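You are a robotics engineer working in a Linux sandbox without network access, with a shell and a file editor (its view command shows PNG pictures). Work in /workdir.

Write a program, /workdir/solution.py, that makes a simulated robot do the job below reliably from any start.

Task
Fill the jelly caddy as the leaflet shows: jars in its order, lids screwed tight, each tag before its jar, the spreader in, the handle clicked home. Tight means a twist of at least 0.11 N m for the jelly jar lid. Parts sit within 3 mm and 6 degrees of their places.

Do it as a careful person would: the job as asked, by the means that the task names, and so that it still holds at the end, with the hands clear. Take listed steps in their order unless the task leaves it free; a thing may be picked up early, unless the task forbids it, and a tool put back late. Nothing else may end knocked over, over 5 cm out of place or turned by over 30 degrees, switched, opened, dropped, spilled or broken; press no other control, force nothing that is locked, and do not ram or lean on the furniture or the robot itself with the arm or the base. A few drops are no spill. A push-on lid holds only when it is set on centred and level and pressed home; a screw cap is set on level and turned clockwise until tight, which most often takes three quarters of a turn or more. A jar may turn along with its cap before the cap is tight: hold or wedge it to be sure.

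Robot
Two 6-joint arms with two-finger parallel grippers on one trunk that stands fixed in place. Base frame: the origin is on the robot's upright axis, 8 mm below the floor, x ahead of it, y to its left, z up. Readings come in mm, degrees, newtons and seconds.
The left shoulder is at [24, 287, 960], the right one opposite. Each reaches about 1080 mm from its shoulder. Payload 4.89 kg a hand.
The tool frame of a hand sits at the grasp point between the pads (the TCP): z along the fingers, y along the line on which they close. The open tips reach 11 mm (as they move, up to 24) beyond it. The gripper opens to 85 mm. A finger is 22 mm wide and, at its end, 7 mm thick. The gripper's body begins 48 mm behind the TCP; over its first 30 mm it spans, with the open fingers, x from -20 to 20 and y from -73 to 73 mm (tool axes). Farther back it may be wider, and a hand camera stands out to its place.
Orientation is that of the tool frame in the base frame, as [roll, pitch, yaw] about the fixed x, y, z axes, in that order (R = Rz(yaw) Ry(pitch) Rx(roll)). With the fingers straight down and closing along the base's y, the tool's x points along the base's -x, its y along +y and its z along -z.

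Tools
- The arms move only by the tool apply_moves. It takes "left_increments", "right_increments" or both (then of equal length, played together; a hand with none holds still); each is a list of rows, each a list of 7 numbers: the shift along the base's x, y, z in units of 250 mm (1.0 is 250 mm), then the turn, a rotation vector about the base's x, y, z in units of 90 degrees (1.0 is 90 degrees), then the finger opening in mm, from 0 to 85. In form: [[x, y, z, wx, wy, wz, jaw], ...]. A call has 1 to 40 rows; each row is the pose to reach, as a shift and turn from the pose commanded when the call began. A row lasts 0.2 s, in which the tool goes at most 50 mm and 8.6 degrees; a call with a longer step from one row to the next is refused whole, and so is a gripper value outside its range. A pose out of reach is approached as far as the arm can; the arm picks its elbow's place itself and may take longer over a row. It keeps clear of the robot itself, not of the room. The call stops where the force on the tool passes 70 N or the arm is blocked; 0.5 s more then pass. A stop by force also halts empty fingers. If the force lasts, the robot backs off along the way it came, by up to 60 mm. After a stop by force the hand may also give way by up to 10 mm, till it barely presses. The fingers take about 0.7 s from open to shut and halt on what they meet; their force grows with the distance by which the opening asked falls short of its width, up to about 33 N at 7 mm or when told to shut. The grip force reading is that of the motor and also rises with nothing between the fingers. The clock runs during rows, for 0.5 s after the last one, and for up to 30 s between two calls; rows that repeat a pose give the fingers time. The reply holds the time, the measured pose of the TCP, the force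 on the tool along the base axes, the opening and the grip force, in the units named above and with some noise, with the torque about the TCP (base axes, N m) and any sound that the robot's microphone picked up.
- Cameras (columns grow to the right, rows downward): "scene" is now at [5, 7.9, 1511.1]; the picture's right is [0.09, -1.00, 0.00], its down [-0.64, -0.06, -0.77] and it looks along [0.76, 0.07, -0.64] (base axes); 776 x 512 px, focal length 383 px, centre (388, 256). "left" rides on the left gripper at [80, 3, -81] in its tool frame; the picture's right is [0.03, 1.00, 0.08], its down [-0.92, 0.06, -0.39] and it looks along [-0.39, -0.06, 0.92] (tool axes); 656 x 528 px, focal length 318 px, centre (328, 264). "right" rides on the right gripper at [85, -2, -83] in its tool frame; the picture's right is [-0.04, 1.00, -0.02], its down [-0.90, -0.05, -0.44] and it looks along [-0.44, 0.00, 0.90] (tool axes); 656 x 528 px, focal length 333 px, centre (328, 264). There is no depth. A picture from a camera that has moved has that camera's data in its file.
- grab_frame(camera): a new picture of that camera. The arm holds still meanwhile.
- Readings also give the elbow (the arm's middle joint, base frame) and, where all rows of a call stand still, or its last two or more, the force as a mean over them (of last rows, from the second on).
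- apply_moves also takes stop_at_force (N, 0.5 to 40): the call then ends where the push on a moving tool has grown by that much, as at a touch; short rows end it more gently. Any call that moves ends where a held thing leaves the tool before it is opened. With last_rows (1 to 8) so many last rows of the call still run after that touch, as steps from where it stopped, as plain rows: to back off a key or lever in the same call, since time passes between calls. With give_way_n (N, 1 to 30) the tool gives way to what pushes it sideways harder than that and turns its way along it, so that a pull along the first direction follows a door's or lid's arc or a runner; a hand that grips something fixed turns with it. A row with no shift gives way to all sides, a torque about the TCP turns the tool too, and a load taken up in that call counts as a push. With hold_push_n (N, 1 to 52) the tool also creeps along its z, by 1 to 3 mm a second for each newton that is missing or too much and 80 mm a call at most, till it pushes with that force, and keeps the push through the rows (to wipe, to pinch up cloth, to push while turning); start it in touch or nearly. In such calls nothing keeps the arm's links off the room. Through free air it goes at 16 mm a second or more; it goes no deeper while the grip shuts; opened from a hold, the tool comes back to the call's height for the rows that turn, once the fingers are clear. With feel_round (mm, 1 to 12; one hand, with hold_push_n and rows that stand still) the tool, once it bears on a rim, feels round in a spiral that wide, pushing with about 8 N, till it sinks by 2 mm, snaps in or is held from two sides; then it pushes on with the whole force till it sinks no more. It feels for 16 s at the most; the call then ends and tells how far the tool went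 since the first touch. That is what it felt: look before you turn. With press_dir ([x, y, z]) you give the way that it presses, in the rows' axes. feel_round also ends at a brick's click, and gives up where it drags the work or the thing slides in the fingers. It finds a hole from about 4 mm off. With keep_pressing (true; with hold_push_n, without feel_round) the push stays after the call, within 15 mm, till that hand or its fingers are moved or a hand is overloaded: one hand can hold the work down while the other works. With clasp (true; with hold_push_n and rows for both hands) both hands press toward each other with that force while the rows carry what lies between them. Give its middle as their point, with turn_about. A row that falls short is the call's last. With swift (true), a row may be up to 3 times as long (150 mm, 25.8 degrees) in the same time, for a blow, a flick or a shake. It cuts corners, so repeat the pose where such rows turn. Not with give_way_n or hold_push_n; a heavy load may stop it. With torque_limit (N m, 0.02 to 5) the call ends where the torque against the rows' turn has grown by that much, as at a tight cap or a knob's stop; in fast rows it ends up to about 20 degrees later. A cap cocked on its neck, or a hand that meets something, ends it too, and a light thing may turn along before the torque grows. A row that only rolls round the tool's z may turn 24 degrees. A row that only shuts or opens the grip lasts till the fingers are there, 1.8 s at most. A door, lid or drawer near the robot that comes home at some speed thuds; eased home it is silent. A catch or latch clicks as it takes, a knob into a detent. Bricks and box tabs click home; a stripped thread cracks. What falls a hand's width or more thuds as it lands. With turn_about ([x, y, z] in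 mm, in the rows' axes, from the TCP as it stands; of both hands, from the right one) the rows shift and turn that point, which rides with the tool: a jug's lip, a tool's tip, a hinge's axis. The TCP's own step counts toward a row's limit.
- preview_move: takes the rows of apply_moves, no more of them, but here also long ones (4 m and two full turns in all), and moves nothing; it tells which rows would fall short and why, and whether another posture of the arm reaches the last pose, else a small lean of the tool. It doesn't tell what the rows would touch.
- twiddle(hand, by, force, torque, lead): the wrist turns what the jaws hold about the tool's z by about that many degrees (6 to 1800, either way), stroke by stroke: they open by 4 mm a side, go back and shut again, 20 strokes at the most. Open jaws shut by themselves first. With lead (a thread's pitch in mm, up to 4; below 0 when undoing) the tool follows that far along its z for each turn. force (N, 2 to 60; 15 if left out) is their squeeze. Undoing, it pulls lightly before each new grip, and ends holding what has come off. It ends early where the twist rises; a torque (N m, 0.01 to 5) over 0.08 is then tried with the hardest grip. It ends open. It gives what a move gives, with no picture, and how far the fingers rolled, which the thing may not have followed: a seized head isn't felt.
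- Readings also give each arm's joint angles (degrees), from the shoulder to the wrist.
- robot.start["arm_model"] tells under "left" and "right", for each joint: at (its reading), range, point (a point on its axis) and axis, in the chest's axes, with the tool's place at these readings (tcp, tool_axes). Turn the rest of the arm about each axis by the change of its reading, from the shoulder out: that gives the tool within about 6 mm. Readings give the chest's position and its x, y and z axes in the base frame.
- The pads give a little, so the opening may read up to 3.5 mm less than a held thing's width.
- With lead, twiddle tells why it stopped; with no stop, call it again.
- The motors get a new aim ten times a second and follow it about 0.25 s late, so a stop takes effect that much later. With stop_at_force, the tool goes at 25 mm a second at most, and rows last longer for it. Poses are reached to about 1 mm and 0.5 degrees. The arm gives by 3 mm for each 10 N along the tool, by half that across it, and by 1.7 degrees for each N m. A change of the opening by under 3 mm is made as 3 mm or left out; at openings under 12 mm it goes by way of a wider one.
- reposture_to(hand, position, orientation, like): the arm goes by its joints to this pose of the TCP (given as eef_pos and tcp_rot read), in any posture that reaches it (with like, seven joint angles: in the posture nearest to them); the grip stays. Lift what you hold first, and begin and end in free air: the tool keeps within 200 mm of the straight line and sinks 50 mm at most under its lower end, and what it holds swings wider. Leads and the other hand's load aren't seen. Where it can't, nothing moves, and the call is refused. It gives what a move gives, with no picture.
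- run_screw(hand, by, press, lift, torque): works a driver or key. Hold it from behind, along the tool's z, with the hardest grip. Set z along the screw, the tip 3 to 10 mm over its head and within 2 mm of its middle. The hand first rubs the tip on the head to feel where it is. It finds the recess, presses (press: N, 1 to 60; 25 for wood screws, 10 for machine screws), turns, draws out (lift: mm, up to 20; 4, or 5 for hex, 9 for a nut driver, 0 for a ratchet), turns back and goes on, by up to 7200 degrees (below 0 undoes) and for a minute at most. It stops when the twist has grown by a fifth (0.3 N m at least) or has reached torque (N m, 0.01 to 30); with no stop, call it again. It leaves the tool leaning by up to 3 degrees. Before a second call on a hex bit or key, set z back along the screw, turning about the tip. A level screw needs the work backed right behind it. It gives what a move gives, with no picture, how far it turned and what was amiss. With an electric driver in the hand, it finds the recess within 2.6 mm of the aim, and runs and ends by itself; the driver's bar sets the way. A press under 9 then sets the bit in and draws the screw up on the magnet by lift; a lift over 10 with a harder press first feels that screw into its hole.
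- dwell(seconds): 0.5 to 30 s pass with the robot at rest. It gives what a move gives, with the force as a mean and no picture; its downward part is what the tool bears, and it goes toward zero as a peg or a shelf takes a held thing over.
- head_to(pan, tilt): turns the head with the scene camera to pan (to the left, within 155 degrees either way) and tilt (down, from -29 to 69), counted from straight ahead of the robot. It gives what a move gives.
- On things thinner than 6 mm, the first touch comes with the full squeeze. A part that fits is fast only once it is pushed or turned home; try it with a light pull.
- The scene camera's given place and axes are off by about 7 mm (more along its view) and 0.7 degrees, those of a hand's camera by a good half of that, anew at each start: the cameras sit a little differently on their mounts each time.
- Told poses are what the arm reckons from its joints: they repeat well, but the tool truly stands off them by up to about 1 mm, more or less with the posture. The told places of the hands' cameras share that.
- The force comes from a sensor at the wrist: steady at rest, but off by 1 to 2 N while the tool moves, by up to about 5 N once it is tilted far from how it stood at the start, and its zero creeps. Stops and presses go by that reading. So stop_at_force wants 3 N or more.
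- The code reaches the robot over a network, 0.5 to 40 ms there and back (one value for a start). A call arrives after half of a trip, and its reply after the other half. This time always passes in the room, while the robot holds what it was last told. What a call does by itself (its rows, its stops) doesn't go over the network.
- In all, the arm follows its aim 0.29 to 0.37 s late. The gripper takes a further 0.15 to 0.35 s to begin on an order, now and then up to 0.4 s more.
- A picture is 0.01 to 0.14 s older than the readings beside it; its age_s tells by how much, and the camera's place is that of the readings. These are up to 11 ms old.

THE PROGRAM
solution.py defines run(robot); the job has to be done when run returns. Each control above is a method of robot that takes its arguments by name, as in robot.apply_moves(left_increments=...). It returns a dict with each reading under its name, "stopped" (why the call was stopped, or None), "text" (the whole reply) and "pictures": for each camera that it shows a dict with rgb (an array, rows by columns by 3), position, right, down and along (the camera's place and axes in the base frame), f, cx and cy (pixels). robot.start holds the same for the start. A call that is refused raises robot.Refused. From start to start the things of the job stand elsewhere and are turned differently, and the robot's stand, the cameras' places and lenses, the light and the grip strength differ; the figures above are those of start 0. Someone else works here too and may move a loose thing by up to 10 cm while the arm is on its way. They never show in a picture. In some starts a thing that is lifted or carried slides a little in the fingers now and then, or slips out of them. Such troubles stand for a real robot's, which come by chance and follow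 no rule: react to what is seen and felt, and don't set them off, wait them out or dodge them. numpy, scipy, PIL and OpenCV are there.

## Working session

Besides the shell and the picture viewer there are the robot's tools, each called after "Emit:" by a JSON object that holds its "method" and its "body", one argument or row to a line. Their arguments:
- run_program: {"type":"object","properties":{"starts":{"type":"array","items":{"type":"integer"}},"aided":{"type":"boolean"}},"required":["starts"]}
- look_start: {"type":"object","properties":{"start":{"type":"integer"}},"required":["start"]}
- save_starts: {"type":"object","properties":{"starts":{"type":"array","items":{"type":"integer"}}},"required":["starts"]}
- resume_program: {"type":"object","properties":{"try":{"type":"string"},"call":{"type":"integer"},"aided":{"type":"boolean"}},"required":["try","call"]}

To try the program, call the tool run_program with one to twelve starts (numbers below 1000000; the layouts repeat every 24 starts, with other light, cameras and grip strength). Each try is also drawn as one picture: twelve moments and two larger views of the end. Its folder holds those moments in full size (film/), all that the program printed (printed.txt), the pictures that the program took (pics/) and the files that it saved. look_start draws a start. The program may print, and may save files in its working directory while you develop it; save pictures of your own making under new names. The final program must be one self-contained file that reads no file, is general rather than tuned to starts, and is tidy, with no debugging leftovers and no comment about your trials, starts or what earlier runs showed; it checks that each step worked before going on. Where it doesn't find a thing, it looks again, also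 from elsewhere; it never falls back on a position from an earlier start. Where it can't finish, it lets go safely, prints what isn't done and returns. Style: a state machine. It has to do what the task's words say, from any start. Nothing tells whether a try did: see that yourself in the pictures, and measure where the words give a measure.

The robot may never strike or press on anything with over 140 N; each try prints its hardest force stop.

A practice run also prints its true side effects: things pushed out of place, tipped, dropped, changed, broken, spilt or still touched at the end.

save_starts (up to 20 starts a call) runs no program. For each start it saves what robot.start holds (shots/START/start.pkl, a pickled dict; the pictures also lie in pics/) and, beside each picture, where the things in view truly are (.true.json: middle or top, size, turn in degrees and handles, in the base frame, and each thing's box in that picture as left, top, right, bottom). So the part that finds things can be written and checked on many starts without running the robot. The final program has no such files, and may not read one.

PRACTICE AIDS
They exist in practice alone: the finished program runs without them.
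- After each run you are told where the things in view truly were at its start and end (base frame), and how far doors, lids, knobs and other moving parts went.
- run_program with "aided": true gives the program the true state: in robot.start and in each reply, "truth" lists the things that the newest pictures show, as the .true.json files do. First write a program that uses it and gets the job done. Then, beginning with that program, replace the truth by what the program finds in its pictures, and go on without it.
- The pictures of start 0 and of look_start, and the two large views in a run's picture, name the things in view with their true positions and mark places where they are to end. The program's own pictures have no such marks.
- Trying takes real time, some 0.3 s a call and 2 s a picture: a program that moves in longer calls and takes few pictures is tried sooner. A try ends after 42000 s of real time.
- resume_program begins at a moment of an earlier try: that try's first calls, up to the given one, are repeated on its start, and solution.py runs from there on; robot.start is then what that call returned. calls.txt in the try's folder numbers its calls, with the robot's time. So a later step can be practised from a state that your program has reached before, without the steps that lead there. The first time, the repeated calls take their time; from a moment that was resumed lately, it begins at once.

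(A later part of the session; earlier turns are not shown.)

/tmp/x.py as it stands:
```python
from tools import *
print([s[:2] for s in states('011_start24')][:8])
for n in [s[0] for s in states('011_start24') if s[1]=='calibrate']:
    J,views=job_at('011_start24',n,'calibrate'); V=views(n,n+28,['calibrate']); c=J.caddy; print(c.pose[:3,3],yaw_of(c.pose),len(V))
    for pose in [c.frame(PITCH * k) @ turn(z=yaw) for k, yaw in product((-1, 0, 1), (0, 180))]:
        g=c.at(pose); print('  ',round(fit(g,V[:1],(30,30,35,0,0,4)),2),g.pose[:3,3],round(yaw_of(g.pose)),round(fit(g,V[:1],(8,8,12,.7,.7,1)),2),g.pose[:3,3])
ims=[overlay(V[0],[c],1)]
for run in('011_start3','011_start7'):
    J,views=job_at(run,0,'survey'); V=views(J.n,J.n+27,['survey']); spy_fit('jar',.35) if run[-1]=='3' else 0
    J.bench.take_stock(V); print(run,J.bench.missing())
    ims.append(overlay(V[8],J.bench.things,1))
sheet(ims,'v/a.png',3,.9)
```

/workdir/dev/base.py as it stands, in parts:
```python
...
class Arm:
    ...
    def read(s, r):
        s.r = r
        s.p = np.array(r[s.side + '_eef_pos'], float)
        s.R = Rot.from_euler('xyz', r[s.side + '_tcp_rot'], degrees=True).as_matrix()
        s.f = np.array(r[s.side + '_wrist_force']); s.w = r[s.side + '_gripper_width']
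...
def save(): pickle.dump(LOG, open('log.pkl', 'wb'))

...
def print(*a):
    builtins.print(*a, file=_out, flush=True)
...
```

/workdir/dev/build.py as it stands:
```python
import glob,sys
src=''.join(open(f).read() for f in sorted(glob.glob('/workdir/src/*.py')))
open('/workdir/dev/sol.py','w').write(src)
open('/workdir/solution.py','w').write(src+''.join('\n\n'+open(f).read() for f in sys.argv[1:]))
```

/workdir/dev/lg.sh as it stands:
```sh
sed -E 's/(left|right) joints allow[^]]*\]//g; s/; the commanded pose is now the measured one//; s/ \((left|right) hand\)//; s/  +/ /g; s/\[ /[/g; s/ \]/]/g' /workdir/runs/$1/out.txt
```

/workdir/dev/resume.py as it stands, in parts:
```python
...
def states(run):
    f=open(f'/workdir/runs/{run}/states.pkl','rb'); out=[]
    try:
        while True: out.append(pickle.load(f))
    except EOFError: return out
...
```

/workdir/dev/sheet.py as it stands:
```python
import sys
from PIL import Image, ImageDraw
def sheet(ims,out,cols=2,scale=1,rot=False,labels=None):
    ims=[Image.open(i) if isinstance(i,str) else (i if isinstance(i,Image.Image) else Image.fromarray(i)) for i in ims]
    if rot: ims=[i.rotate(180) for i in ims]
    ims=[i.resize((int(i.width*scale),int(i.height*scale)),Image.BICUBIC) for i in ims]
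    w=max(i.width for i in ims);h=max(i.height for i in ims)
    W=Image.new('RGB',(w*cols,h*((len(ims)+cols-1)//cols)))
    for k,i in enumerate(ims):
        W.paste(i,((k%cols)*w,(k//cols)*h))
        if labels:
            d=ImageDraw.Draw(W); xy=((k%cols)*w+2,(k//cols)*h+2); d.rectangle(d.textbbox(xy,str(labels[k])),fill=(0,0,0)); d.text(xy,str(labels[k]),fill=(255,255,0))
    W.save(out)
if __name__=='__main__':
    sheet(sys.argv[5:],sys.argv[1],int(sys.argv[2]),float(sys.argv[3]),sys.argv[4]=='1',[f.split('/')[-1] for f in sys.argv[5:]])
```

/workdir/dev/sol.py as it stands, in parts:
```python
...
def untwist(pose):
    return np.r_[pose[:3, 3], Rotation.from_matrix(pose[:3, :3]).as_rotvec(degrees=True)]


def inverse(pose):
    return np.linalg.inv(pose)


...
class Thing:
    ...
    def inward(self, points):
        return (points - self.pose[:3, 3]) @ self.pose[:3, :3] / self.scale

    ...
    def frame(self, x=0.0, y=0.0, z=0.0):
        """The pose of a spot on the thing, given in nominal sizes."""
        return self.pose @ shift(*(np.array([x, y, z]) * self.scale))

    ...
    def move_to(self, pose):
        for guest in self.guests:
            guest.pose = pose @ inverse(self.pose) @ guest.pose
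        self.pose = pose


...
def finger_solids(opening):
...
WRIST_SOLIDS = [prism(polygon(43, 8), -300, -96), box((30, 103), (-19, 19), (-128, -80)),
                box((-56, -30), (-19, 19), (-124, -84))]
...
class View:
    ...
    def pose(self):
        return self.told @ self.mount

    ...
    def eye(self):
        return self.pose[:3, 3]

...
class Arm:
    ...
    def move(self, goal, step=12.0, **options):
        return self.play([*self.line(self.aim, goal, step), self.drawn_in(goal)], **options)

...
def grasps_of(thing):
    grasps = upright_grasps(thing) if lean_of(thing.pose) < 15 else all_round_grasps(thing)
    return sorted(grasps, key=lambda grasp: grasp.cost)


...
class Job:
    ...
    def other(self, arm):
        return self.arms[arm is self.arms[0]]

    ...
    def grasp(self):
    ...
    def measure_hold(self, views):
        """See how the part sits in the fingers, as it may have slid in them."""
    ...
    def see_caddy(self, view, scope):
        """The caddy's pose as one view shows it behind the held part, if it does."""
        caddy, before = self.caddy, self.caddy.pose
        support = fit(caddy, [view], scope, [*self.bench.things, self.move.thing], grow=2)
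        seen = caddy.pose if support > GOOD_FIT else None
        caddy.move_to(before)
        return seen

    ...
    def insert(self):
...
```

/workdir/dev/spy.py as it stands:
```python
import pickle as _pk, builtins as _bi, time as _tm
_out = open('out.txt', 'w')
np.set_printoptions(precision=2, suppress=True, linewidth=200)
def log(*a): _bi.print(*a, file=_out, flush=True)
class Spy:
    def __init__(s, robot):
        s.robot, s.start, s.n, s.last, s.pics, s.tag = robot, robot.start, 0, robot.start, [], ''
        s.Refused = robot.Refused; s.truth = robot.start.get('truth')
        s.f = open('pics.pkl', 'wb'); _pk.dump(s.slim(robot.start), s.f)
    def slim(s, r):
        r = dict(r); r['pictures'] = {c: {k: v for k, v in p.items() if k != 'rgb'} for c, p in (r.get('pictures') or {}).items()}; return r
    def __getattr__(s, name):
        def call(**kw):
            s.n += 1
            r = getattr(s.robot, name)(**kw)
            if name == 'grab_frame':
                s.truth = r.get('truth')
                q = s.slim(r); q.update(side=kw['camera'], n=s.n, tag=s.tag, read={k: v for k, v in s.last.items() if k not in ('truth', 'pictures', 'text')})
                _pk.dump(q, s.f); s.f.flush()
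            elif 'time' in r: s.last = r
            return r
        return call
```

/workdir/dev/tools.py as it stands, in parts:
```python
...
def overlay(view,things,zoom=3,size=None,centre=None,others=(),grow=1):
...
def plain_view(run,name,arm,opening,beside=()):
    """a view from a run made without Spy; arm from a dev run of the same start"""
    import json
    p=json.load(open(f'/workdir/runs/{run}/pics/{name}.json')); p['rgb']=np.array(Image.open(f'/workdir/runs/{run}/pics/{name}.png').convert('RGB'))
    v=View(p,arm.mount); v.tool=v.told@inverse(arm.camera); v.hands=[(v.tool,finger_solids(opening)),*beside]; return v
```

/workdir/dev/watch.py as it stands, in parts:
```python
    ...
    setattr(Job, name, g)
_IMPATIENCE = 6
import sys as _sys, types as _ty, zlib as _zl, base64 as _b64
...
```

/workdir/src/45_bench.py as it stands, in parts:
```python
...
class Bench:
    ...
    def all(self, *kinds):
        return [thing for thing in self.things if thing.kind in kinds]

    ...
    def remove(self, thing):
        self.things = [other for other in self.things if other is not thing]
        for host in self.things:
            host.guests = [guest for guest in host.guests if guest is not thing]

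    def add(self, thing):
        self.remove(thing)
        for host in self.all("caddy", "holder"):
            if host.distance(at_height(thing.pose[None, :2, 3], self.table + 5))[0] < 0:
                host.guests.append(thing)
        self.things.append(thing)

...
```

```bash
cd /workdir && cat dev/resume.py; cat dev/slides.py; python3 dev/resume.py 024_start15 172 survey "j.bench.suspects=[]"; grep -n "^17[0-4]" runs/024_start15/calls.txt | cut -c1-150
```

```text
"""resume.py RUN CALL [state] [patch code]: build solution.py to go on from a saved state"""
import pickle,sys,base64,os
def states(run):
    f=open(f'/workdir/runs/{run}/states.pkl','rb'); out=[]
    try:
        while True: out.append(pickle.load(f))
    except EOFError: return out
if __name__=='__main__':
    run,n=sys.argv[1],int(sys.argv[2]); want=sys.argv[3] if len(sys.argv)>3 else None
    S=[s for s in states(run) if s[0]==n]; s=([s for s in S if s[1]==want] or S)[0]
    os.system('cd /workdir; python3 dev/build.py dev/spy.py dev/watch.py')
    code=sys.argv[4] if len(sys.argv)>4 else 'pass'
    open('/workdir/solution.py','a').write(f'\n_RESUME={(n,want or s[1],base64.b64encode(s[2]))!r}\ndef _patch(j):\n'+''.join('    '+l+'\n' for l in code.split('\n')))
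    print('resume at',n,want or s[1])
import glob,re,numpy as np,collections,sys
S=collections.defaultdict(list)
for f in sorted(glob.glob('../runs/*/out.txt')):
    if f.split('/')[2]<(sys.argv[1] if sys.argv[1:] else '012'): continue
    st=''
    for l in open(f):
        m=re.match(r'  ([A-Z_]+) @(\d+)',l)
        if m: st,n=m.groups()
        m=re.match(r'\s+fit the (.*) n=(\d) (\S+) \[(.*)\]',l)
        if m and st in('ALIGN','SET_DOWN') and 'caddy' not in m[1]:
            v=np.array(m[4].split(),float); S[m[1].split()[-1],m[2]].append(float(m[3]))
            if np.linalg.norm(v[:3])>3.5 or np.linalg.norm(v[3:])>4.5 or float(m[3])<.56: print(f.split('/')[2],st,n,m[1],m[2],m[3],v.round(1))
for k,v in sorted(S.items()): print(k,len(v),np.percentile(v,[0,3,50]).round(2))
resume at 172 survey
170:170 464.3 s apply_moves
171:171 466.2 s apply_moves
172:172 468.2 s apply_moves
173:173 473.9 s apply_moves
174:174 478.8 s apply_moves
```

Emit:
{"method": "resume_program", "body": {
  "try": "024_start15",
  "call": 172
}}

```text
start 15: the program ran to its end; ended at 2060 s after 621 calls; force stops 0; side effects: none; picture: runs/027_start15/film.png
truly, at the start (base frame, mm): jelly caddy middle [784.0, 121.0, 739.0], turned 93.0 degrees; grape jelly jar middle [659.0, 88.0, 759.0], turned 116.0 degrees; grape tag middle [781.0, -212.0, 752.0], turned -99.0 degrees; cherry jelly jar middle [680.0, 285.0, 759.0], turned 145.0 degrees; cherry tag middle [747.0, -146.0, 752.0], turned 81.0 degrees; peach jelly jar middle [779.0, 431.0, 759.0], turned 120.0 degrees; peach tag middle [791.0, -153.0, 752.0], turned 81.0 degrees; lemon jelly jar middle [888.0, 468.0, 759.0], turned 97.0 degrees; lemon tag middle [728.0, -263.0, 752.0], turned -99.0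 degrees; mint jelly jar middle [781.0, 541.0, 759.0], turned -147.0 degrees; mint tag middle [737.0, -205.0, 752.0], turned 81.0 degrees; wooden spreader middle [772.0, -270.0, 779.0], turned 81.0 degrees; jelly jar lid middle [652.0, -21.0, 734.0], turned -20.0 degrees; jelly jar lid middle [845.0, -324.0, 734.0], turned 116.0 degrees; jelly jar lid middle [980.0, -238.0, 734.0], turned -146.0 degrees; jelly jar lid middle [898.0, 358.0, 734.0], turned -64.0 degrees
truly, at the end (base frame, mm): jelly caddy middle [785.0, 123.0, 739.0], turned 92.0 degrees; grape jelly jar middle [788.0, -12.0, 767.0], turned 90.0 degrees; cherry jelly jar middle [785.0, 55.0, 767.0], turned 90.0 degrees; cherry tag middle [828.0, 57.0, 754.0], turned 92.0 degrees; peach jelly jar middle [782.0, 123.0, 767.0], turned 90.0 degrees; peach tag middle [824.0, 125.0, 754.0], turned 92.0 degrees; lemon jelly jar middle [779.0, 190.0, 767.0], turned 30.0 degrees; lemon tag middle [821.0, 192.0, 754.0], turned -87.0 degrees; mint jelly jar middle [776.0, 257.0, 767.0], turned 150.0 degrees; mint tag middle [819.0, 259.0, 754.0], turned -88.0 degrees; wooden spreader middle [739.0, 222.0, 781.0], turned 93.0 degrees; jelly jar lid middle [785.0, 55.0, 797.0], turned -75.0 degrees; jelly jar lid middle [788.0, -12.0, 796.0], turned 13.0 degrees; jelly jar lid middle [779.0, 190.0, 796.0], turned 118.0 degrees; jelly jar lid middle [776.0, 257.0, 797.0], turned -115.0 degrees; jelly jar lid middle [782.0, 123.0, 797.0], turned -89.0 degrees
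GRASP: the fingers missed the mint jar
Tightened the cherry lid to 0.17 N m.
Tightened the mint lid to 0.17 N m.
Tightened the grape lid to 0.17 N m.
Tightened the peach lid to 0.18 N m.
Tightened the lemon lid to 0.17 N m.
The handle clicked home.
The caddy is filled.
```

```bash
cd /workdir && bash dev/lg.sh 027_start15 | grep -E "^==|TROUBLE|SURVEY|END|=> in" | head -70;  bash dev/lg.sh 027_start15 | awk '/^== .*lemon tag/{f=1} f{print; n++} n>45{exit}' | cut -c1-170
```

```text
 SURVEY @172 t=421
== 246 the lemon tag [821. 191. 759.] left tilt 0 w5 cost 3.3 -> the lemon tag [821. 192. 736.] 1s
 => in the lemon tag offers 0 turned 0
== 267 the peach jar [779. 430. 759.] left tilt 0 w46 cost 1.4 -> the peach jar [780. 123. 736.] 6s
 => in the peach jar offers 1 turned 0
== 296 the grape jar [659. 88. 759.] right tilt 0 w46 cost 1.5 -> the grape jar [787. -12. 736.] 6s
 => in the grape jar offers 0 turned 0
== 317 the mint jar [780. 540. 759.] left tilt 0 w46 cost 1.5 -> the mint jar [776. 258. 736.] 3s
!! TROUBLE grasp 325 Trouble('the fingers missed the mint jar')
 SURVEY @328 t=877
== 402 the mint jar [780. 540. 759.] left tilt 0 w46 cost 1.6 -> the mint jar [775. 257. 736.] 4s
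 => in the mint jar offers 0 turned 0
== 423 the cherry jar [680. 286. 759.] left tilt 0 w46 cost 2.3 -> the cherry jar [784. 55. 736.] 2s
 => in the cherry jar offers 0 turned 0
== 443 the lemon jar [887. 468. 759.] left tilt 0 w46 cost 2.4 -> the lemon jar [778. 190. 736.] 1s
 => in the lemon jar offers 0 turned 0
== 463 the lid [652. -21. 734.] left tilt 0 w43 cost 2.2 -> the cherry lid [784. 55. 795.] 4s
 => in the lid offers 0 turned 388
== 497 the lid [897. 358. 734.] left tilt 0 w43 cost 2.2 -> the mint lid [775. 257. 795.] 2s
 => in the lid offers 0 turned 387
== 531 the lid [845. -324. 734.] right tilt 0 w43 cost 2.5 -> the grape lid [787. -12. 795.] 1s
 => in the lid offers 0 turned 395
== 566 the lid [975. 269. 734.] left tilt 10 w43 cost 4.0 -> stopover [666. 40. 728.] 4s
 => in the lid offers 0 turned 0
== 583 the lid [666. 40. 734.] left tilt 0 w43 cost 2.2 -> the peach lid [782. 123. 795.] 1s
 => in the lid offers 0 turned 387
== 618 the lid [980. -238. 734.] right tilt 10 w43 cost 4.7 -> stopover [666. 40. 728.] 3s
 => in the lid offers 0 turned 0
== 635 the lid [666. 40. 734.] left tilt 0 w43 cost 2.3 -> the lemon lid [778. 190. 795.] 1s
 => in the lid offers 0 turned 389
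== 670 the spreader [772. -270. 779.] right tilt 20 w6 cost 3.5 -> the spreader [738. 222. 736.] 1s
 => in the spreader offers 0 turned 0
== 692 the handle [920. -64. 795.] right tilt 14 w18 cost 2.5 -> the handle [784. 123. 736.] 2s
 => in the handle offers 0 turned 0
 SURVEY @718 t=1896
END 793 troubles 2 cpu 214
== 246 the lemon tag [821. 191. 759.] left tilt 0 w5 cost 3.3 -> the lemon tag [821. 192. 736.] 1s
 OVERLOOK @246 t=607
 247 r [429.8 -700.7 1079.7] r-54 w85.1 F [-0.7 0.6 0.1] T [-0.09 -0.1 0.01] 
 248 l [788.4 186.8 1030.3] r-8 w85.1 F [0.1 0.6 0.] T [-0.07 0.01 -0.03] 
 APPROACH @249 t=649
 250 l [818.8 213.5 851.8] r88 w17.6 F [1.3 -0.1 0.8] T [0.05 0.23 -0.07] 
 fit the lemon tag n=1 0.73 [0.62 0.35 0.26 0.24 0. -0.57]
 GRASP @251 t=653
 252 l [820. 191.2 796.9] r87 w17.6 F [2.2 0.4 0.4] T [-0.04 0.33 -0.11] 
 253 l [820.1 189.4 792.1] r87 w17.6 F [1.4 0.1 0.5] T [0.01 0.23 -0.08] 
 254 l [820.1 189.4 792.1] r87 w4.9 F [1.3 0. 0.6] T [0.03 0.22 -0.07] 
 CARRY @254 t=660
 255 l [820.2 189.3 819.8] r87 w4.9 F [1.9 -0.4 0.2] T [0.06 0.29 -0.11] 
 256 l [821.8 177.8 811.4] r79 w4.9 F [0.7 0.2 -0.6] T [-0.02 0.11 -0.01] 
 ALIGN @256 t=664
 fit the caddy n=1 0.90 [0.13 0.78 -0.5 0. 0. -0.1]
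 258 r [648.5 89.5 883.5] r1 w85.1 F [-0.3 -0.5 -0.9] T [0.04 -0.13 0.09] 
 260 r [429.8 -700.6 1080.] r-54 w85.1 F [0.1 -0.3 -0.2] T [0.03 0.02 0.02] 
 fit the caddy n=1 0.77 [0.18 -0.9 0.84 0. -0. -0.02]
 fit the lemon tag n=2 0.77 [-0.22 0.63 0.83 0.03 0.85 -0.26]
 INSERT @260 t=677
 261 l [820.8 177.4 802.3] r79 w4.9 F [0.1 0.5 0.2] T [-0.06 0.02 0.01] 
 262 l [822.2 177.5 800.1] r79 w4.9 F [-0.5 0.9 0.4] T [-0.12 -0.07 0.] 
 263 l [821.2 177.6 796.9] r79 w4.9 F [-0.2 0.6 0.1] T [-0.07 -0.03 0.] 
 264 l [821.4 177.6 782.] r79 w4.9 F [0.5 0.6 1.1] T [-0.09 0.02 0.01] stopped in row 20: the force on the tool changed by as much as was asked; the commanded pose now li
 LET_GO @264 t=686
 265 l [821.3 177.6 781.9] r79 w12.8 F [0.4 0.6 0.7] T [-0.09 0.05 0.01] 
 266 l [821.6 176.7 847.2] r79 w12.8 F [0.4 0.4 -0.1] T [-0.06 0.06 -0.01] 
 fit the lemon tag n=1 0.76 [0.86 -0.03 1.18 0.05 0.03 -0.05]
 => in the lemon tag offers 0 turned 0
 CHOOSE @267 t=689
== 267 the peach jar [779. 430. 759.] left tilt 0 w46 cost 1.4 -> the peach jar [780. 123. 736.] 6s
 OVERLOOK @267 t=689
 268 l [746.9 275. 1022.5] r-1 w12.8 F [0.1 -0.1 0.3] T [0.03 -0.01 0.] 
 APPROACH @269 t=699
 270 l [778.2 430.2 848.] r-18 w58.3 F [0.5 0.9 0.7] T [-0.14 0.07 0.01] 
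 fit the peach jar n=1 0.84 [-0.81 -0.32 -0. 0. -0. -0.11]
 GRASP @271 t=702
 272 l [777.9 429.7 788.1] r-18 w58.3 F [0.6 0.5 0.2] T [-0.07 0.08 0.01] 
 273 l [778. 429.5 783.2] r-18 w58.3 F [0.4 0.2 0.9] T [-0.02 0.05 0.01] 
 274 l [778. 429.5 783.4] r-18 w45.5 F [-0.2 -0.2 1.4] T [0. -0.01 0.01] 
 CARRY @274 t=710
 275 l [778. 429.7 811.1] r-18 w45.5 F [0.1 0.6 -1.9] T [-0.08 0.01 -0.01] 
 276 l [780.3 123.6 819.4] r-15 w45.5 F [0. 0.5 -0.9] T [-0.06 0. 0.01] 
 ALIGN @276 t=721
 fit the caddy n=1 0.82 [-0.36 -0.32 -0.86 0. -0. 0.02]
```

```bash
cd /workdir && ls runs/023_start16/pics | sort -n | tail -150 | tr '\n' ' ' | head -c 1500; echo; cat runs/023_start16/printed.txt | head -30; ls dev
```

```text
1284_left.json 1284_left.png 1286_left.json 1286_left.png 1288_left.json 1288_left.png 1290_left.json 1290_left.png 1292_left.json 1292_left.png 1295_right.json 1295_right.png 1297_right.json 1297_right.png 1299_right.json 1299_right.png 1301_right.json 1301_right.png 1303_right.json 1303_right.png 1305_right.json 1305_right.png 1307_right.json 1307_right.png 1309_right.json 1309_right.png 1311_right.json 1311_right.png 1313_right.json 1313_right.png 1315_right.json 1315_right.png 1317_right.json 1317_right.png 1319_right.json 1319_right.png 1321_right.json 1321_right.png 1323_right.json 1323_right.png 1325_right.json 1325_right.png 1327_right.json 1327_right.png 1329_right.json 1329_right.png 1331_right.json 1331_right.png 1333_right.json 1333_right.png 1335_right.json 1335_right.png 1337_right.json 1337_right.png 1339_right.json 1339_right.png 1341_right.json 1341_right.png 1343_right.json 1343_right.png 1345_right.json 1345_right.png 1347_right.json 1347_right.png 1349_right.json 1349_right.png 1353_left.json 1353_left.png 1355_left.json 1355_left.png 1357_left.json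 1357_left.png 1359_left.json 1359_left.png 1361_left.json 1361_left.png 1363_left.json 1363_left.png 1365_left.json 1365_left.png 1367_left.json 1367_left.png 1369_left.json 1369_left.png 1371_left.json 1371_left.png 1373_left.json 1373_left.png 1375_left.json 1375_left.png 1377_left.json 1377_left.png 1379_left.json 1379_left.png 1381_left.json 1381_left.png 1383_left.json 1383_left.png 1385_left.json 1385_lef
The leaflet shows: grape, cherry, peach, lemon, mint
Tightened the lemon lid to 0.18 N m.
Tightened the cherry lid to 0.17 N m.
SCREW: the lid slipped out of the fingers
Tightened the mint lid to 0.18 N m.
Tightened the peach lid to 0.19 N m.
CHOOSE: no grasp brings the grape lid to its seat
CHOOSE: no grasp brings the grape lid to its seat
CHOOSE: no grasp brings the grape lid to its seat
CHOOSE: no grasp brings the grape lid to its seat
CHOOSE: no grasp brings the grape lid to its seat
CHOOSE: no grasp brings the grape lid to its seat
CHOOSE: no grasp brings the grape lid to its seat
CHOOSE: no grasp brings the grape lid to its seat
CHOOSE: no grasp brings the grape lid to its seat
CHOOSE: no grasp brings the grape lid to its seat
CHOOSE: no grasp brings the grape lid to its seat
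CHOOSE: no grasp brings the grape lid to its seat
CHOOSE: no grasp brings the grape lid to its seat
CHOOSE: no grasp brings the grape lid to its seat
CHOOSE: no grasp brings the grape lid to its seat
CHOOSE: no grasp brings the grape lid to its seat
Not done: the grape lid, the spreader, the handle
base.py
build.py
cal0.py
cover.py
drop.py
ed.py
endview.py
exp.py
final_a.py
lg.sh
moved.py
near.py
par.sh
resume.py
sheet.py
show.py
slides.py
sol.py
spy.py
t1.py
t10.py
t11.py
t12.py
t13.py
t14.py
t15.py
t16.py
t17.py
t18.py
t19.py
t2.py
t20.py
t21.py
t22.py
t3.py
t4.py
t5.py
t6.py
t7.py
t8.py
t9.py
tools.py
torq.py
truth.py
watch.py
x.py
x2.py
y.py
```

```bash
cd /workdir && bash dev/lg.sh 027_start15 | awk '/^== 317/{f=1} f{print; n++} n>20{exit}' | cut -c1-170;  bash dev/lg.sh 027_start15 | awk '/^== 402/{f=1} f{print; n++} n>14{exit}' | cut -c1-170; bash dev/lg.sh 027_start15 | grep "the mint jar \[" ; bash dev/lg.sh 024_start15 | grep "the mint jar \["
```

```text
== 317 the mint jar [780. 540. 759.] left tilt 0 w46 cost 1.5 -> the mint jar [776. 258. 736.] 3s
 OVERLOOK @317 t=848
 318 r [429.7 -699.9 1079.8] r-54 w54.0 F [-0.8 -0.6 0.2] T [0.08 -0.12 0.01] 
 319 l [745.8 396.8 1022.8] r10 w84.8 F [0. 0.2 -0.1] T [-0.01 -0.01 -0.01] 
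 APPROACH @320 t=861
 321 l [780.6 540.7 847.9] r-11 w58.9 F [-0.2 0.6 0.2] T [-0.08 -0.02 0.01] 
 fit the mint jar n=1 0.58 [-0.11 -0.36 0. 0. -0. 0.19]
 GRASP @322 t=864
 323 l [780.5 539.6 788.2] r-11 w58.9 F [-0.1 0.1 0.4] T [0. -0.01 0.01] 
 324 l [780.3 539.6 783.5] r-12 w58.9 F [-0.5 1. 0.6] T [-0.12 -0.08 0.] 
 325 l [780.2 539.7 783.1] r-12 w52.4 F [0.2 0.6 0.] T [-0.07 0.02 0.] 
!! TROUBLE grasp 325 Trouble('the fingers missed the mint jar')
 RECOVER @325 t=872
 326 l [780.2 539.7 783.] r-12 w52.4 F [0.1 0.2 0.1] T [-0.03 0.03 0.] 
 327 l [780.2 539.7 783.1] r-12 w60.5 F [0.3 0.1 0.2] T [-0.01 0.05 0.] 
 328 l [779.8 539.6 847.8] r-12 w60.5 F [-0.1 1. -0.3] T [-0.12 -0.02 -0.01] 
 SURVEY @328 t=877
 329 l [429.9 700. 1080.1] r54 w60.5 F [0.4 0.2 0.] T [-0.01 0.05 0.] 
 330 l [388.3 210.3 1021.8] r-15 w85.1 F [0.1 -0.2 -0.4] T [0.07 0. 0.] 
 332 l [487.9 110. 1022.3] r-20 w85.1 F [-0.1 0. 0.3] T [-0.01 -0.01 0.] 
 334 l [708.1 110. 1021.8] r-14 w85.1 F [-0.9 0.7 0.4] T [-0.1 -0.13 0.01] 
== 402 the mint jar [780. 540. 759.] left tilt 0 w46 cost 1.6 -> the mint jar [775. 257. 736.] 4s
 OVERLOOK @402 t=1013
 403 r [430.3 -700.3 1079.9] r-54 w84.8 F [-0.4 0.5 -0.4] T [-0.07 -0.08 0.03] 
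 404 l [745.3 396.9 1022.9] r10 w85.1 F [-0.4 0.2 -0.7] T [-0.01 -0.08 0.] 
 APPROACH @405 t=1054
 406 l [780.3 539.9 848.2] r-44 w58.3 F [-0.6 -0.3 -0.8] T [0.04 -0.09 0.01] 
 fit the mint jar n=1 0.78 [0.33 -0.68 0. 0. -0. -0.41]
 GRASP @407 t=1057
 408 l [781.5 539.4 787.9] r-44 w58.3 F [0. 0.3 0.1] T [-0.04 0.01 0.01] 
 409 l [780.7 539.2 782.6] r-43 w58.3 F [-0.6 -0.7 -0.5] T [0.1 -0.08 0.02] 
 410 l [780.7 539.2 782.8] r-43 w45.5 F [-0.5 0.3 -0.4] T [-0.01 -0.07 0.01] 
 CARRY @410 t=1065
 411 l [780.7 539.2 810.7] r-43 w45.5 F [-0.8 -0.1 -2.] T [0.01 -0.12 -0.02] 
 412 l [775.3 257.2 819.2] r-5 w45.5 F [-1. -0.1 -2.2] T [0.03 -0.13 0.] 
 ALIGN @412 t=1072
 the mint jar [780.4 540.2 727.6] 1 0
== 317 the mint jar [780. 540. 759.] left tilt 0 w46 cost 1.5 -> the mint jar [776. 258. 736.] 3s
 the mint jar [780.5 539.6 727.6] 34 0
== 402 the mint jar [780. 540. 759.] left tilt 0 w46 cost 1.6 -> the mint jar [775. 257. 736.] 4s
 the mint jar [776. 257.4 735.3] -28 0
 the mint jar [780.6 539.8 727.6] -1 0
 the mint jar [780.5 540.1 727.6] -1 0
== 328 the mint jar [781. 540. 759.] left tilt 0 w46 cost 1.5 -> the mint jar [775. 257. 736.] 3s
```

```bash
cd /workdir && cat dev/x.py dev/x2.py | head -60; sed -n 390,410p runs/023_start16/calls.txt; ls runs/023_start16/pics | grep -E "^(38[0-9]|39[0-9]|40[0-9])_.*png"
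```

```text
from tools import *
import time
N=[s[0] for s in states('024_start13') if s[1]=='choose']
for n in (N[0],N[5],N[-4]):
    J,_=job_at('024_start13',n,'choose'); J.doubt=None; J.bench.suspects=[]; t0=time.time(); J.choose(); m=J.move
    print(n,m.thing,m.arm.side,m.grasp.width,m.grasp.pose[:3,3],180-lean_of(m.grasp.pose),(m.goal-m.thing.pose)[:3,3],time.time()-t0)
from tools import *
N=[s[0] for s in states('024_start13') if s[1]=='choose']
J,_=job_at('024_start13',N[0],'choose'); B=J.bench; c=B.caddy; P=Planner(B); lids=[s for s in J.seats if s.kind=='lid']
print([(d,upright_in_reach(J.arms,c.at(shift(d)@c.pose),lids,6)) for d in range(0,-50,-8)])
for t in B.things: print(t,t.middle.round(),round(load_gap(t.skin,c)),end='; ')
print(load_gap(B.clutter,c))
for g in grasps_of(c)[:44:3]:
    tool=c.pose@g.pose; print(g.pose[:3,3].round(),round(180-lean_of(tool)),[(bool(a.reaches(tool,2)),round(P.gap(a,tool,g.opening),1)) for a in J.arms])
390 1068.6 s apply_moves
391 1068.6 s grab_frame
392 1071.4 s apply_moves
393 1071.4 s grab_frame
394 1076.2 s apply_moves
395 1076.2 s grab_frame
396 1078.8 s apply_moves
397 1078.8 s grab_frame
398 1083.6 s apply_moves
399 1089.2 s apply_moves
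400 1089.2 s grab_frame
401 1091.6 s apply_moves
402 1091.6 s grab_frame
403 1093.6 s apply_moves
404 1093.7 s grab_frame
405 1099.7 s apply_moves
406 1099.7 s grab_frame
407 1102.7 s apply_moves
408 1102.7 s grab_frame
409 1107.9 s apply_moves
410 1107.9 s grab_frame
387_left.png
390_left.png
392_left.png
399_left.png
401_right.png
```

```bash
cd /workdir/dev && export OMP_NUM_THREADS=1 && cat > x3.py <<'E'
from tools import *
import time
for run in ('024_start16','025_start16'):
    S=[s for s in states(run) if s[1]=='align']
    for s in S:
        J=pickle.loads(zlib.decompress(s[2]))
        if J.move.thing.kind=='lid' and J.move.arm.side=='left': break
    else: continue
    break
print(run,s[0],J.seat,J.move.arm.side)
L=J.move.arm; R=J.other(L)
v1=plain_view('023_start16','399_left',L,43); v2=plain_view('023_start16','401_right',R,85,[(v1.tool,finger_solids(43)+WRIST_SOLIDS)])
L.pose=v1.tool; print(v1.tool[:3,3], J.caddy.pose[:3,3], J.caddy.inward(v1.tool[:3,3]))
J.move.thing.pose=L.pose@J.hold
seen=J.see_caddy(v1,(8,8,1,0,0,3)); print(None if seen is None else untwist(inverse(J.caddy.pose)@seen)); J.caddy.move_to(seen)
seen=J.see_caddy(v2,(3,3,2,0,0,.5)); print(None if seen is None else untwist(inverse(J.caddy.pose)@seen))
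v2.told=J.caddy.pose@inverse(seen)@v2.told
h=J.hold; f0=sol.fit
def f1(t,*a,**k):
    r=f0(t,*a,**k); print(round(r,2),untwist(inverse(L.pose)@t.pose@inverse(h)).round()) if r>.5 else 0; return r
sol.fit=f1; t0=time.time()
J.measure_hold([v1,v2]); print('final',untwist(J.hold@inverse(h)),time.time()-t0)
ims=[overlay(v,[J.move.thing],3,(200,160)) for v in (v1,v2)]
Image.fromarray(np.hstack(ims)).save('../v/a.png')
E
python3 x3.py
```

```text
Traceback (most recent call last):
  File "/workdir/dev/x3.py", line 4, in <module>
    S=[s for s in states(run) if s[1]=='align']
                  ~~~~~~^^^^^
  File "/workdir/dev/resume.py", line 4, in states
    f=open(f'/workdir/runs/{run}/states.pkl','rb'); out=[]
FileNotFoundError: [Errno 2] No such file or directory: '/workdir/runs/025_start16/states.pkl'
```

```bash
cd /workdir/dev && export OMP_NUM_THREADS=1 && bash lg.sh 024_start16 | grep -E "^==|END|TROUBLE" | tail -12; python3 - <<'E'
s=open('x3.py').read()
a=s.index("for run in"); b=s.index("L=J.move.arm")
s=s[:a]+'''run='024_start16'
S=[s for s in states(run) if s[1]=='align']
for s in S:
    J=pickle.loads(zlib.decompress(s[2]))
    if J.move.thing.kind=='lid': break
print(s[0],J.seat,J.move.arm.side)
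J.move.arm=J.arms[1]; J.move.arm.jaw=0; J.move.arm.opening=J.move.grasp.width
'''+s[b:]
open('x3.py','w').write(s)
E
python3 x3.py
```

```text
== 68 the mint tag [741. -20. 740.] right tilt 0 w5 cost 3.2 -> the mint tag [679. 97. 726.] 3s
== 88 the peach tag [714. -52. 740.] left tilt 0 w5 cost 3.3 -> the peach tag [672. 227. 726.] 2s
== 109 the grape tag [784. -56. 740.] left tilt 0 w5 cost 3.3 -> the grape tag [664. 354. 726.] 1s
== 130 the cherry tag [757. -89. 740.] left tilt 10 w5 cost 5.7 -> the cherry tag [668. 290. 726.] 1s
== 151 the lemon tag [800. -125. 740.] right tilt 0 w41 cost 6.1 -> the lemon tag [676. 161. 726.] 1s
== 172 the mint jar [724. 595. 748.] left tilt 0 w43 cost 1.3 -> the mint jar [721. 101. 726.] 5s
== 194 the cherry jar [481. 500. 748.] left tilt 0 w43 cost 1.8 -> the cherry jar [708. 293. 726.] 4s
!! TROUBLE carry 203 Trouble('the left arm did not arrive: stopped in row 8: the held thing left the tool')
!! TROUBLE survey 262 Trouble('not all found: jar')
!! TROUBLE survey 317 Trouble('not all found: jar')
!! TROUBLE survey 372 Trouble('not all found: jar')
END 373 troubles 22 cpu 149
183 the mint jar left
[719.65 100.95 834.91] [710.21 228.69 717.63] [129.71   1.71 118.77]
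[ 0.31 -0.42  0.46 -0.   -0.   -0.12]
[-1.12  0.95 -1.48 -0.    0.   -0.03]Traceback (most recent call last):
  File "/workdir/dev/x3.py", line 21, in <module>
    J.measure_hold([v1,v2]); print('final',untwist(J.hold@inverse(h)),time.time()-t0)
    ~~~~~~~~~~~~~~^^^^^^^^^
  File "/workdir/dev/sol.py", line 2058, in measure_hold
    raise Trouble(f"{thing} does not sit in the fingers as it should")
sol.Trouble: the mint jar does not sit in the fingers as it should
```

```bash
cd /workdir/dev && export OMP_NUM_THREADS=1 && python3 - <<'E'
s=open('x3.py').read()
s=s.replace("J.move.arm=J.arms[1];","""lid=J.bench.all('lid')[0]; J.bench.remove(lid); J.move.thing=lid; J.move.grasp=grasps_of(lid)[0]; J.hold=inverse(J.move.grasp.pose)
for seat,jar in zip([s for s in J.seats if s.kind=='jar'],J.bench.all('jar')+[Thing('jar',np.eye(4),J.bench.scale)]): jar.pose=J.caddy.frame(*seat.spot); J.bench.add(jar)
J.move.arm=J.arms[1];""")
open('x3.py','w').write(s)
E
python3 x3.py; ls ../runs/025_start16; cat ../runs/025_start16/printed.txt | head
```

```text
183 the mint jar left
[719.65 100.95 834.91] [710.21 228.69 717.63] [129.71   1.71 118.77]
[ 0.37 -0.42  0.45 -0.   -0.   -0.11]
[-1.04  0.79 -1.3  -0.    0.   -0.04]
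0.52 [  1.  -0. -18.  -0.  -4.  -0.]
0.53 [  1.  -0. -18.   0.  -9.   0.]
0.78 [  2.  -0. -20.   0.  -6.  -0.]
final [  2.49  -0.41 -19.98   0.05  -6.39  -0.  ] 0.7513701915740967
calls.txt
film
film.png
pics
printed.txt
solution.py
[('left_eef_pos', [718.1, 102.5, 796.0]), ('left_tcp_rot', [179.8, -25.0, 133.8]), ('left_wrist_force', [-1.5, 1.1, 0.3]), ('left_mean force', [-1.59, 1.04, 0.85]), ('left_torque', [-0.17, -0.22, -0.01]), ('left_gripper_width', 48.8), ('left_grip_force', 0.0)] None
[{'name': 'jelly jar lid', 'centre': [688.0, 132.0, 758.0], 'size': [41.0, 41.0, 11.0], 'yaw': 81.0, 'tilt': 132, 'foot_top_z': [735.0, 781.0]}]
```

View /workdir/v/a.png

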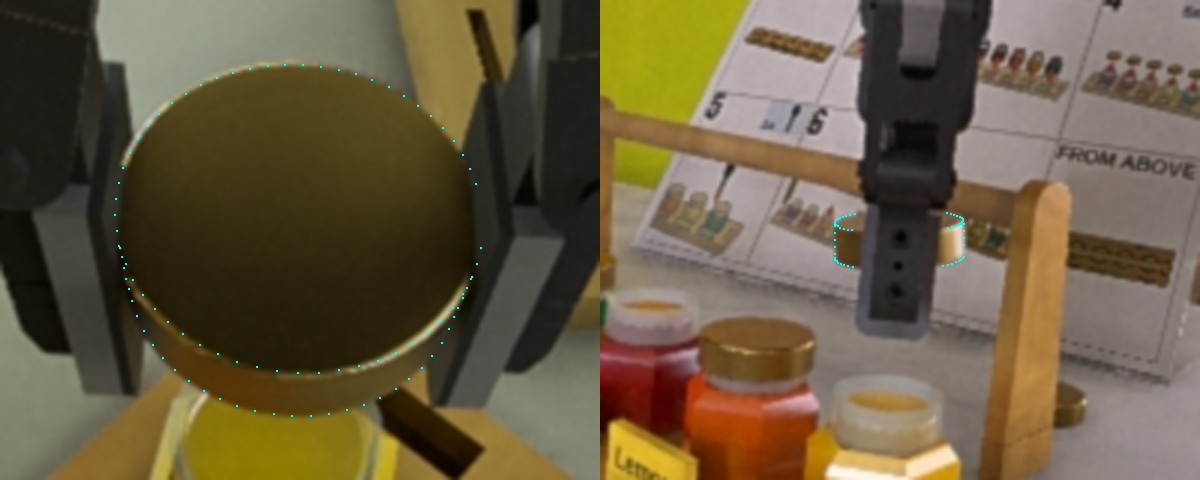

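```bash
cd /workdir && bash dev/lg.sh 024_start16 | awk '/^== 194/{f=1} f{print; n++} n>24{exit}' | cut -c1-170; python3 - <<'E'
import sys; sys.path.insert(0,'dev')
from resume import states
print([(s[0],s[1]) for s in states('024_start16') if 195<s[0]<270])
E
```

```text
== 194 the cherry jar [481. 500. 748.] left tilt 0 w43 cost 1.8 -> the cherry jar [708. 293. 726.] 4s
 OVERLOOK @194 t=550
 195 l [557.5 394. 1011.1] r14 w51.7 F [0.6 -0.3 0.1] T [0.04 0.07 -0.02] 
 APPROACH @196 t=558
 197 l [480.9 500.4 836.6] r2 w56.4 F [-0.7 0.5 0.6] T [-0.1 -0.1 0.] 
 fit the cherry jar n=1 0.74 [0.52 0.05 0. -0. 0. 1.61]
 GRASP @198 t=561
 199 l [481.6 499.6 776.3] r1 w56.4 F [-0.3 0.3 -0.5] T [-0.06 -0.04 0.] 
 200 l [481.6 500.5 771.8] r1 w56.4 F [0.5 -0.1 0.3] T [-0.01 0.07 0.01] 
 201 l [481.6 500.5 771.9] r1 w43.1 F [0.6 -0.5 0.6] T [0.05 0.1 0.02] 
 CARRY @201 t=570
 202 l [481.7 500.2 799.] r1 w43.1 F [-0.2 -0.5 -1.8] T [0.04 -0.04 -0.01] 
 203 l [503. 441.6 792.1] r-2 w34.8 F [-0.8 0.8 0.2] T [0. -0.05 0.01] stopped in row 8: the held thing left the tool
!! TROUBLE carry 203 Trouble('the left arm did not arrive: stopped in row 8: the held thing left the tool')
 RECOVER @203 t=574
 204 l [503.1 441.5 792.] r-2 w34.8 F [0.1 -0.1 -0.4] T [-0.11 0.01 0.] 
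 205 l [503.1 441.5 792.] r-2 w34.8 F [-0.4 0. 0.3] T [-0.14 -0.04 0.] stopped in row 3: the force on the tool changed by as much as was asked; the commanded pose now lie
 206 l [503.1 441.4 792.] r-2 w42.8 F [0. 0.6 -0.3] T [-0.1 0. 0.] 
 207 l [503.1 441.4 857.1] r-2 w42.8 F [0.1 -0.6 -0.3] T [0.07 0.01 0.] 
 SURVEY @207 t=580
 208 l [430. 699.9 1079.9] r54 w42.8 F [-0.5 -0.4 0.1] T [0.03 -0.09 -0.02] 
 209 l [506.1 175.2 991.9] r-13 w85.1 F [0. 0. 0.1] T [-0.04 0. 0.01] 
 211 l [725.5 175.4 991.6] r-9 w85.1 F [0.2 0.1 -1.] T [-0.04 0.05 0.03] 
 213 l [785.9 174.7 991.7] r-9 w85.1 F [0. -0.2 0.3] T [0.02 0. -0.01] 
 215 l [916.4 84.8 992.4] r152 w85.1 F [-0.4 -0.3 0.5] T [0.02 -0.02 -0.04] 
[(196, 'approach'), (198, 'grasp'), (201, 'carry'), (203, 'recover'), (207, 'survey'), (262, 'recover'), (262, 'survey')]
```

```bash
cd /workdir && python3 dev/build.py dev/spy.py dev/watch.py && sed -i 's/^_IMPATIENCE = 6/_IMPATIENCE = 3/' solution.py && python3 -c "import ast;ast.parse(open('solution.py').read())"
```

```text
(no output)
```

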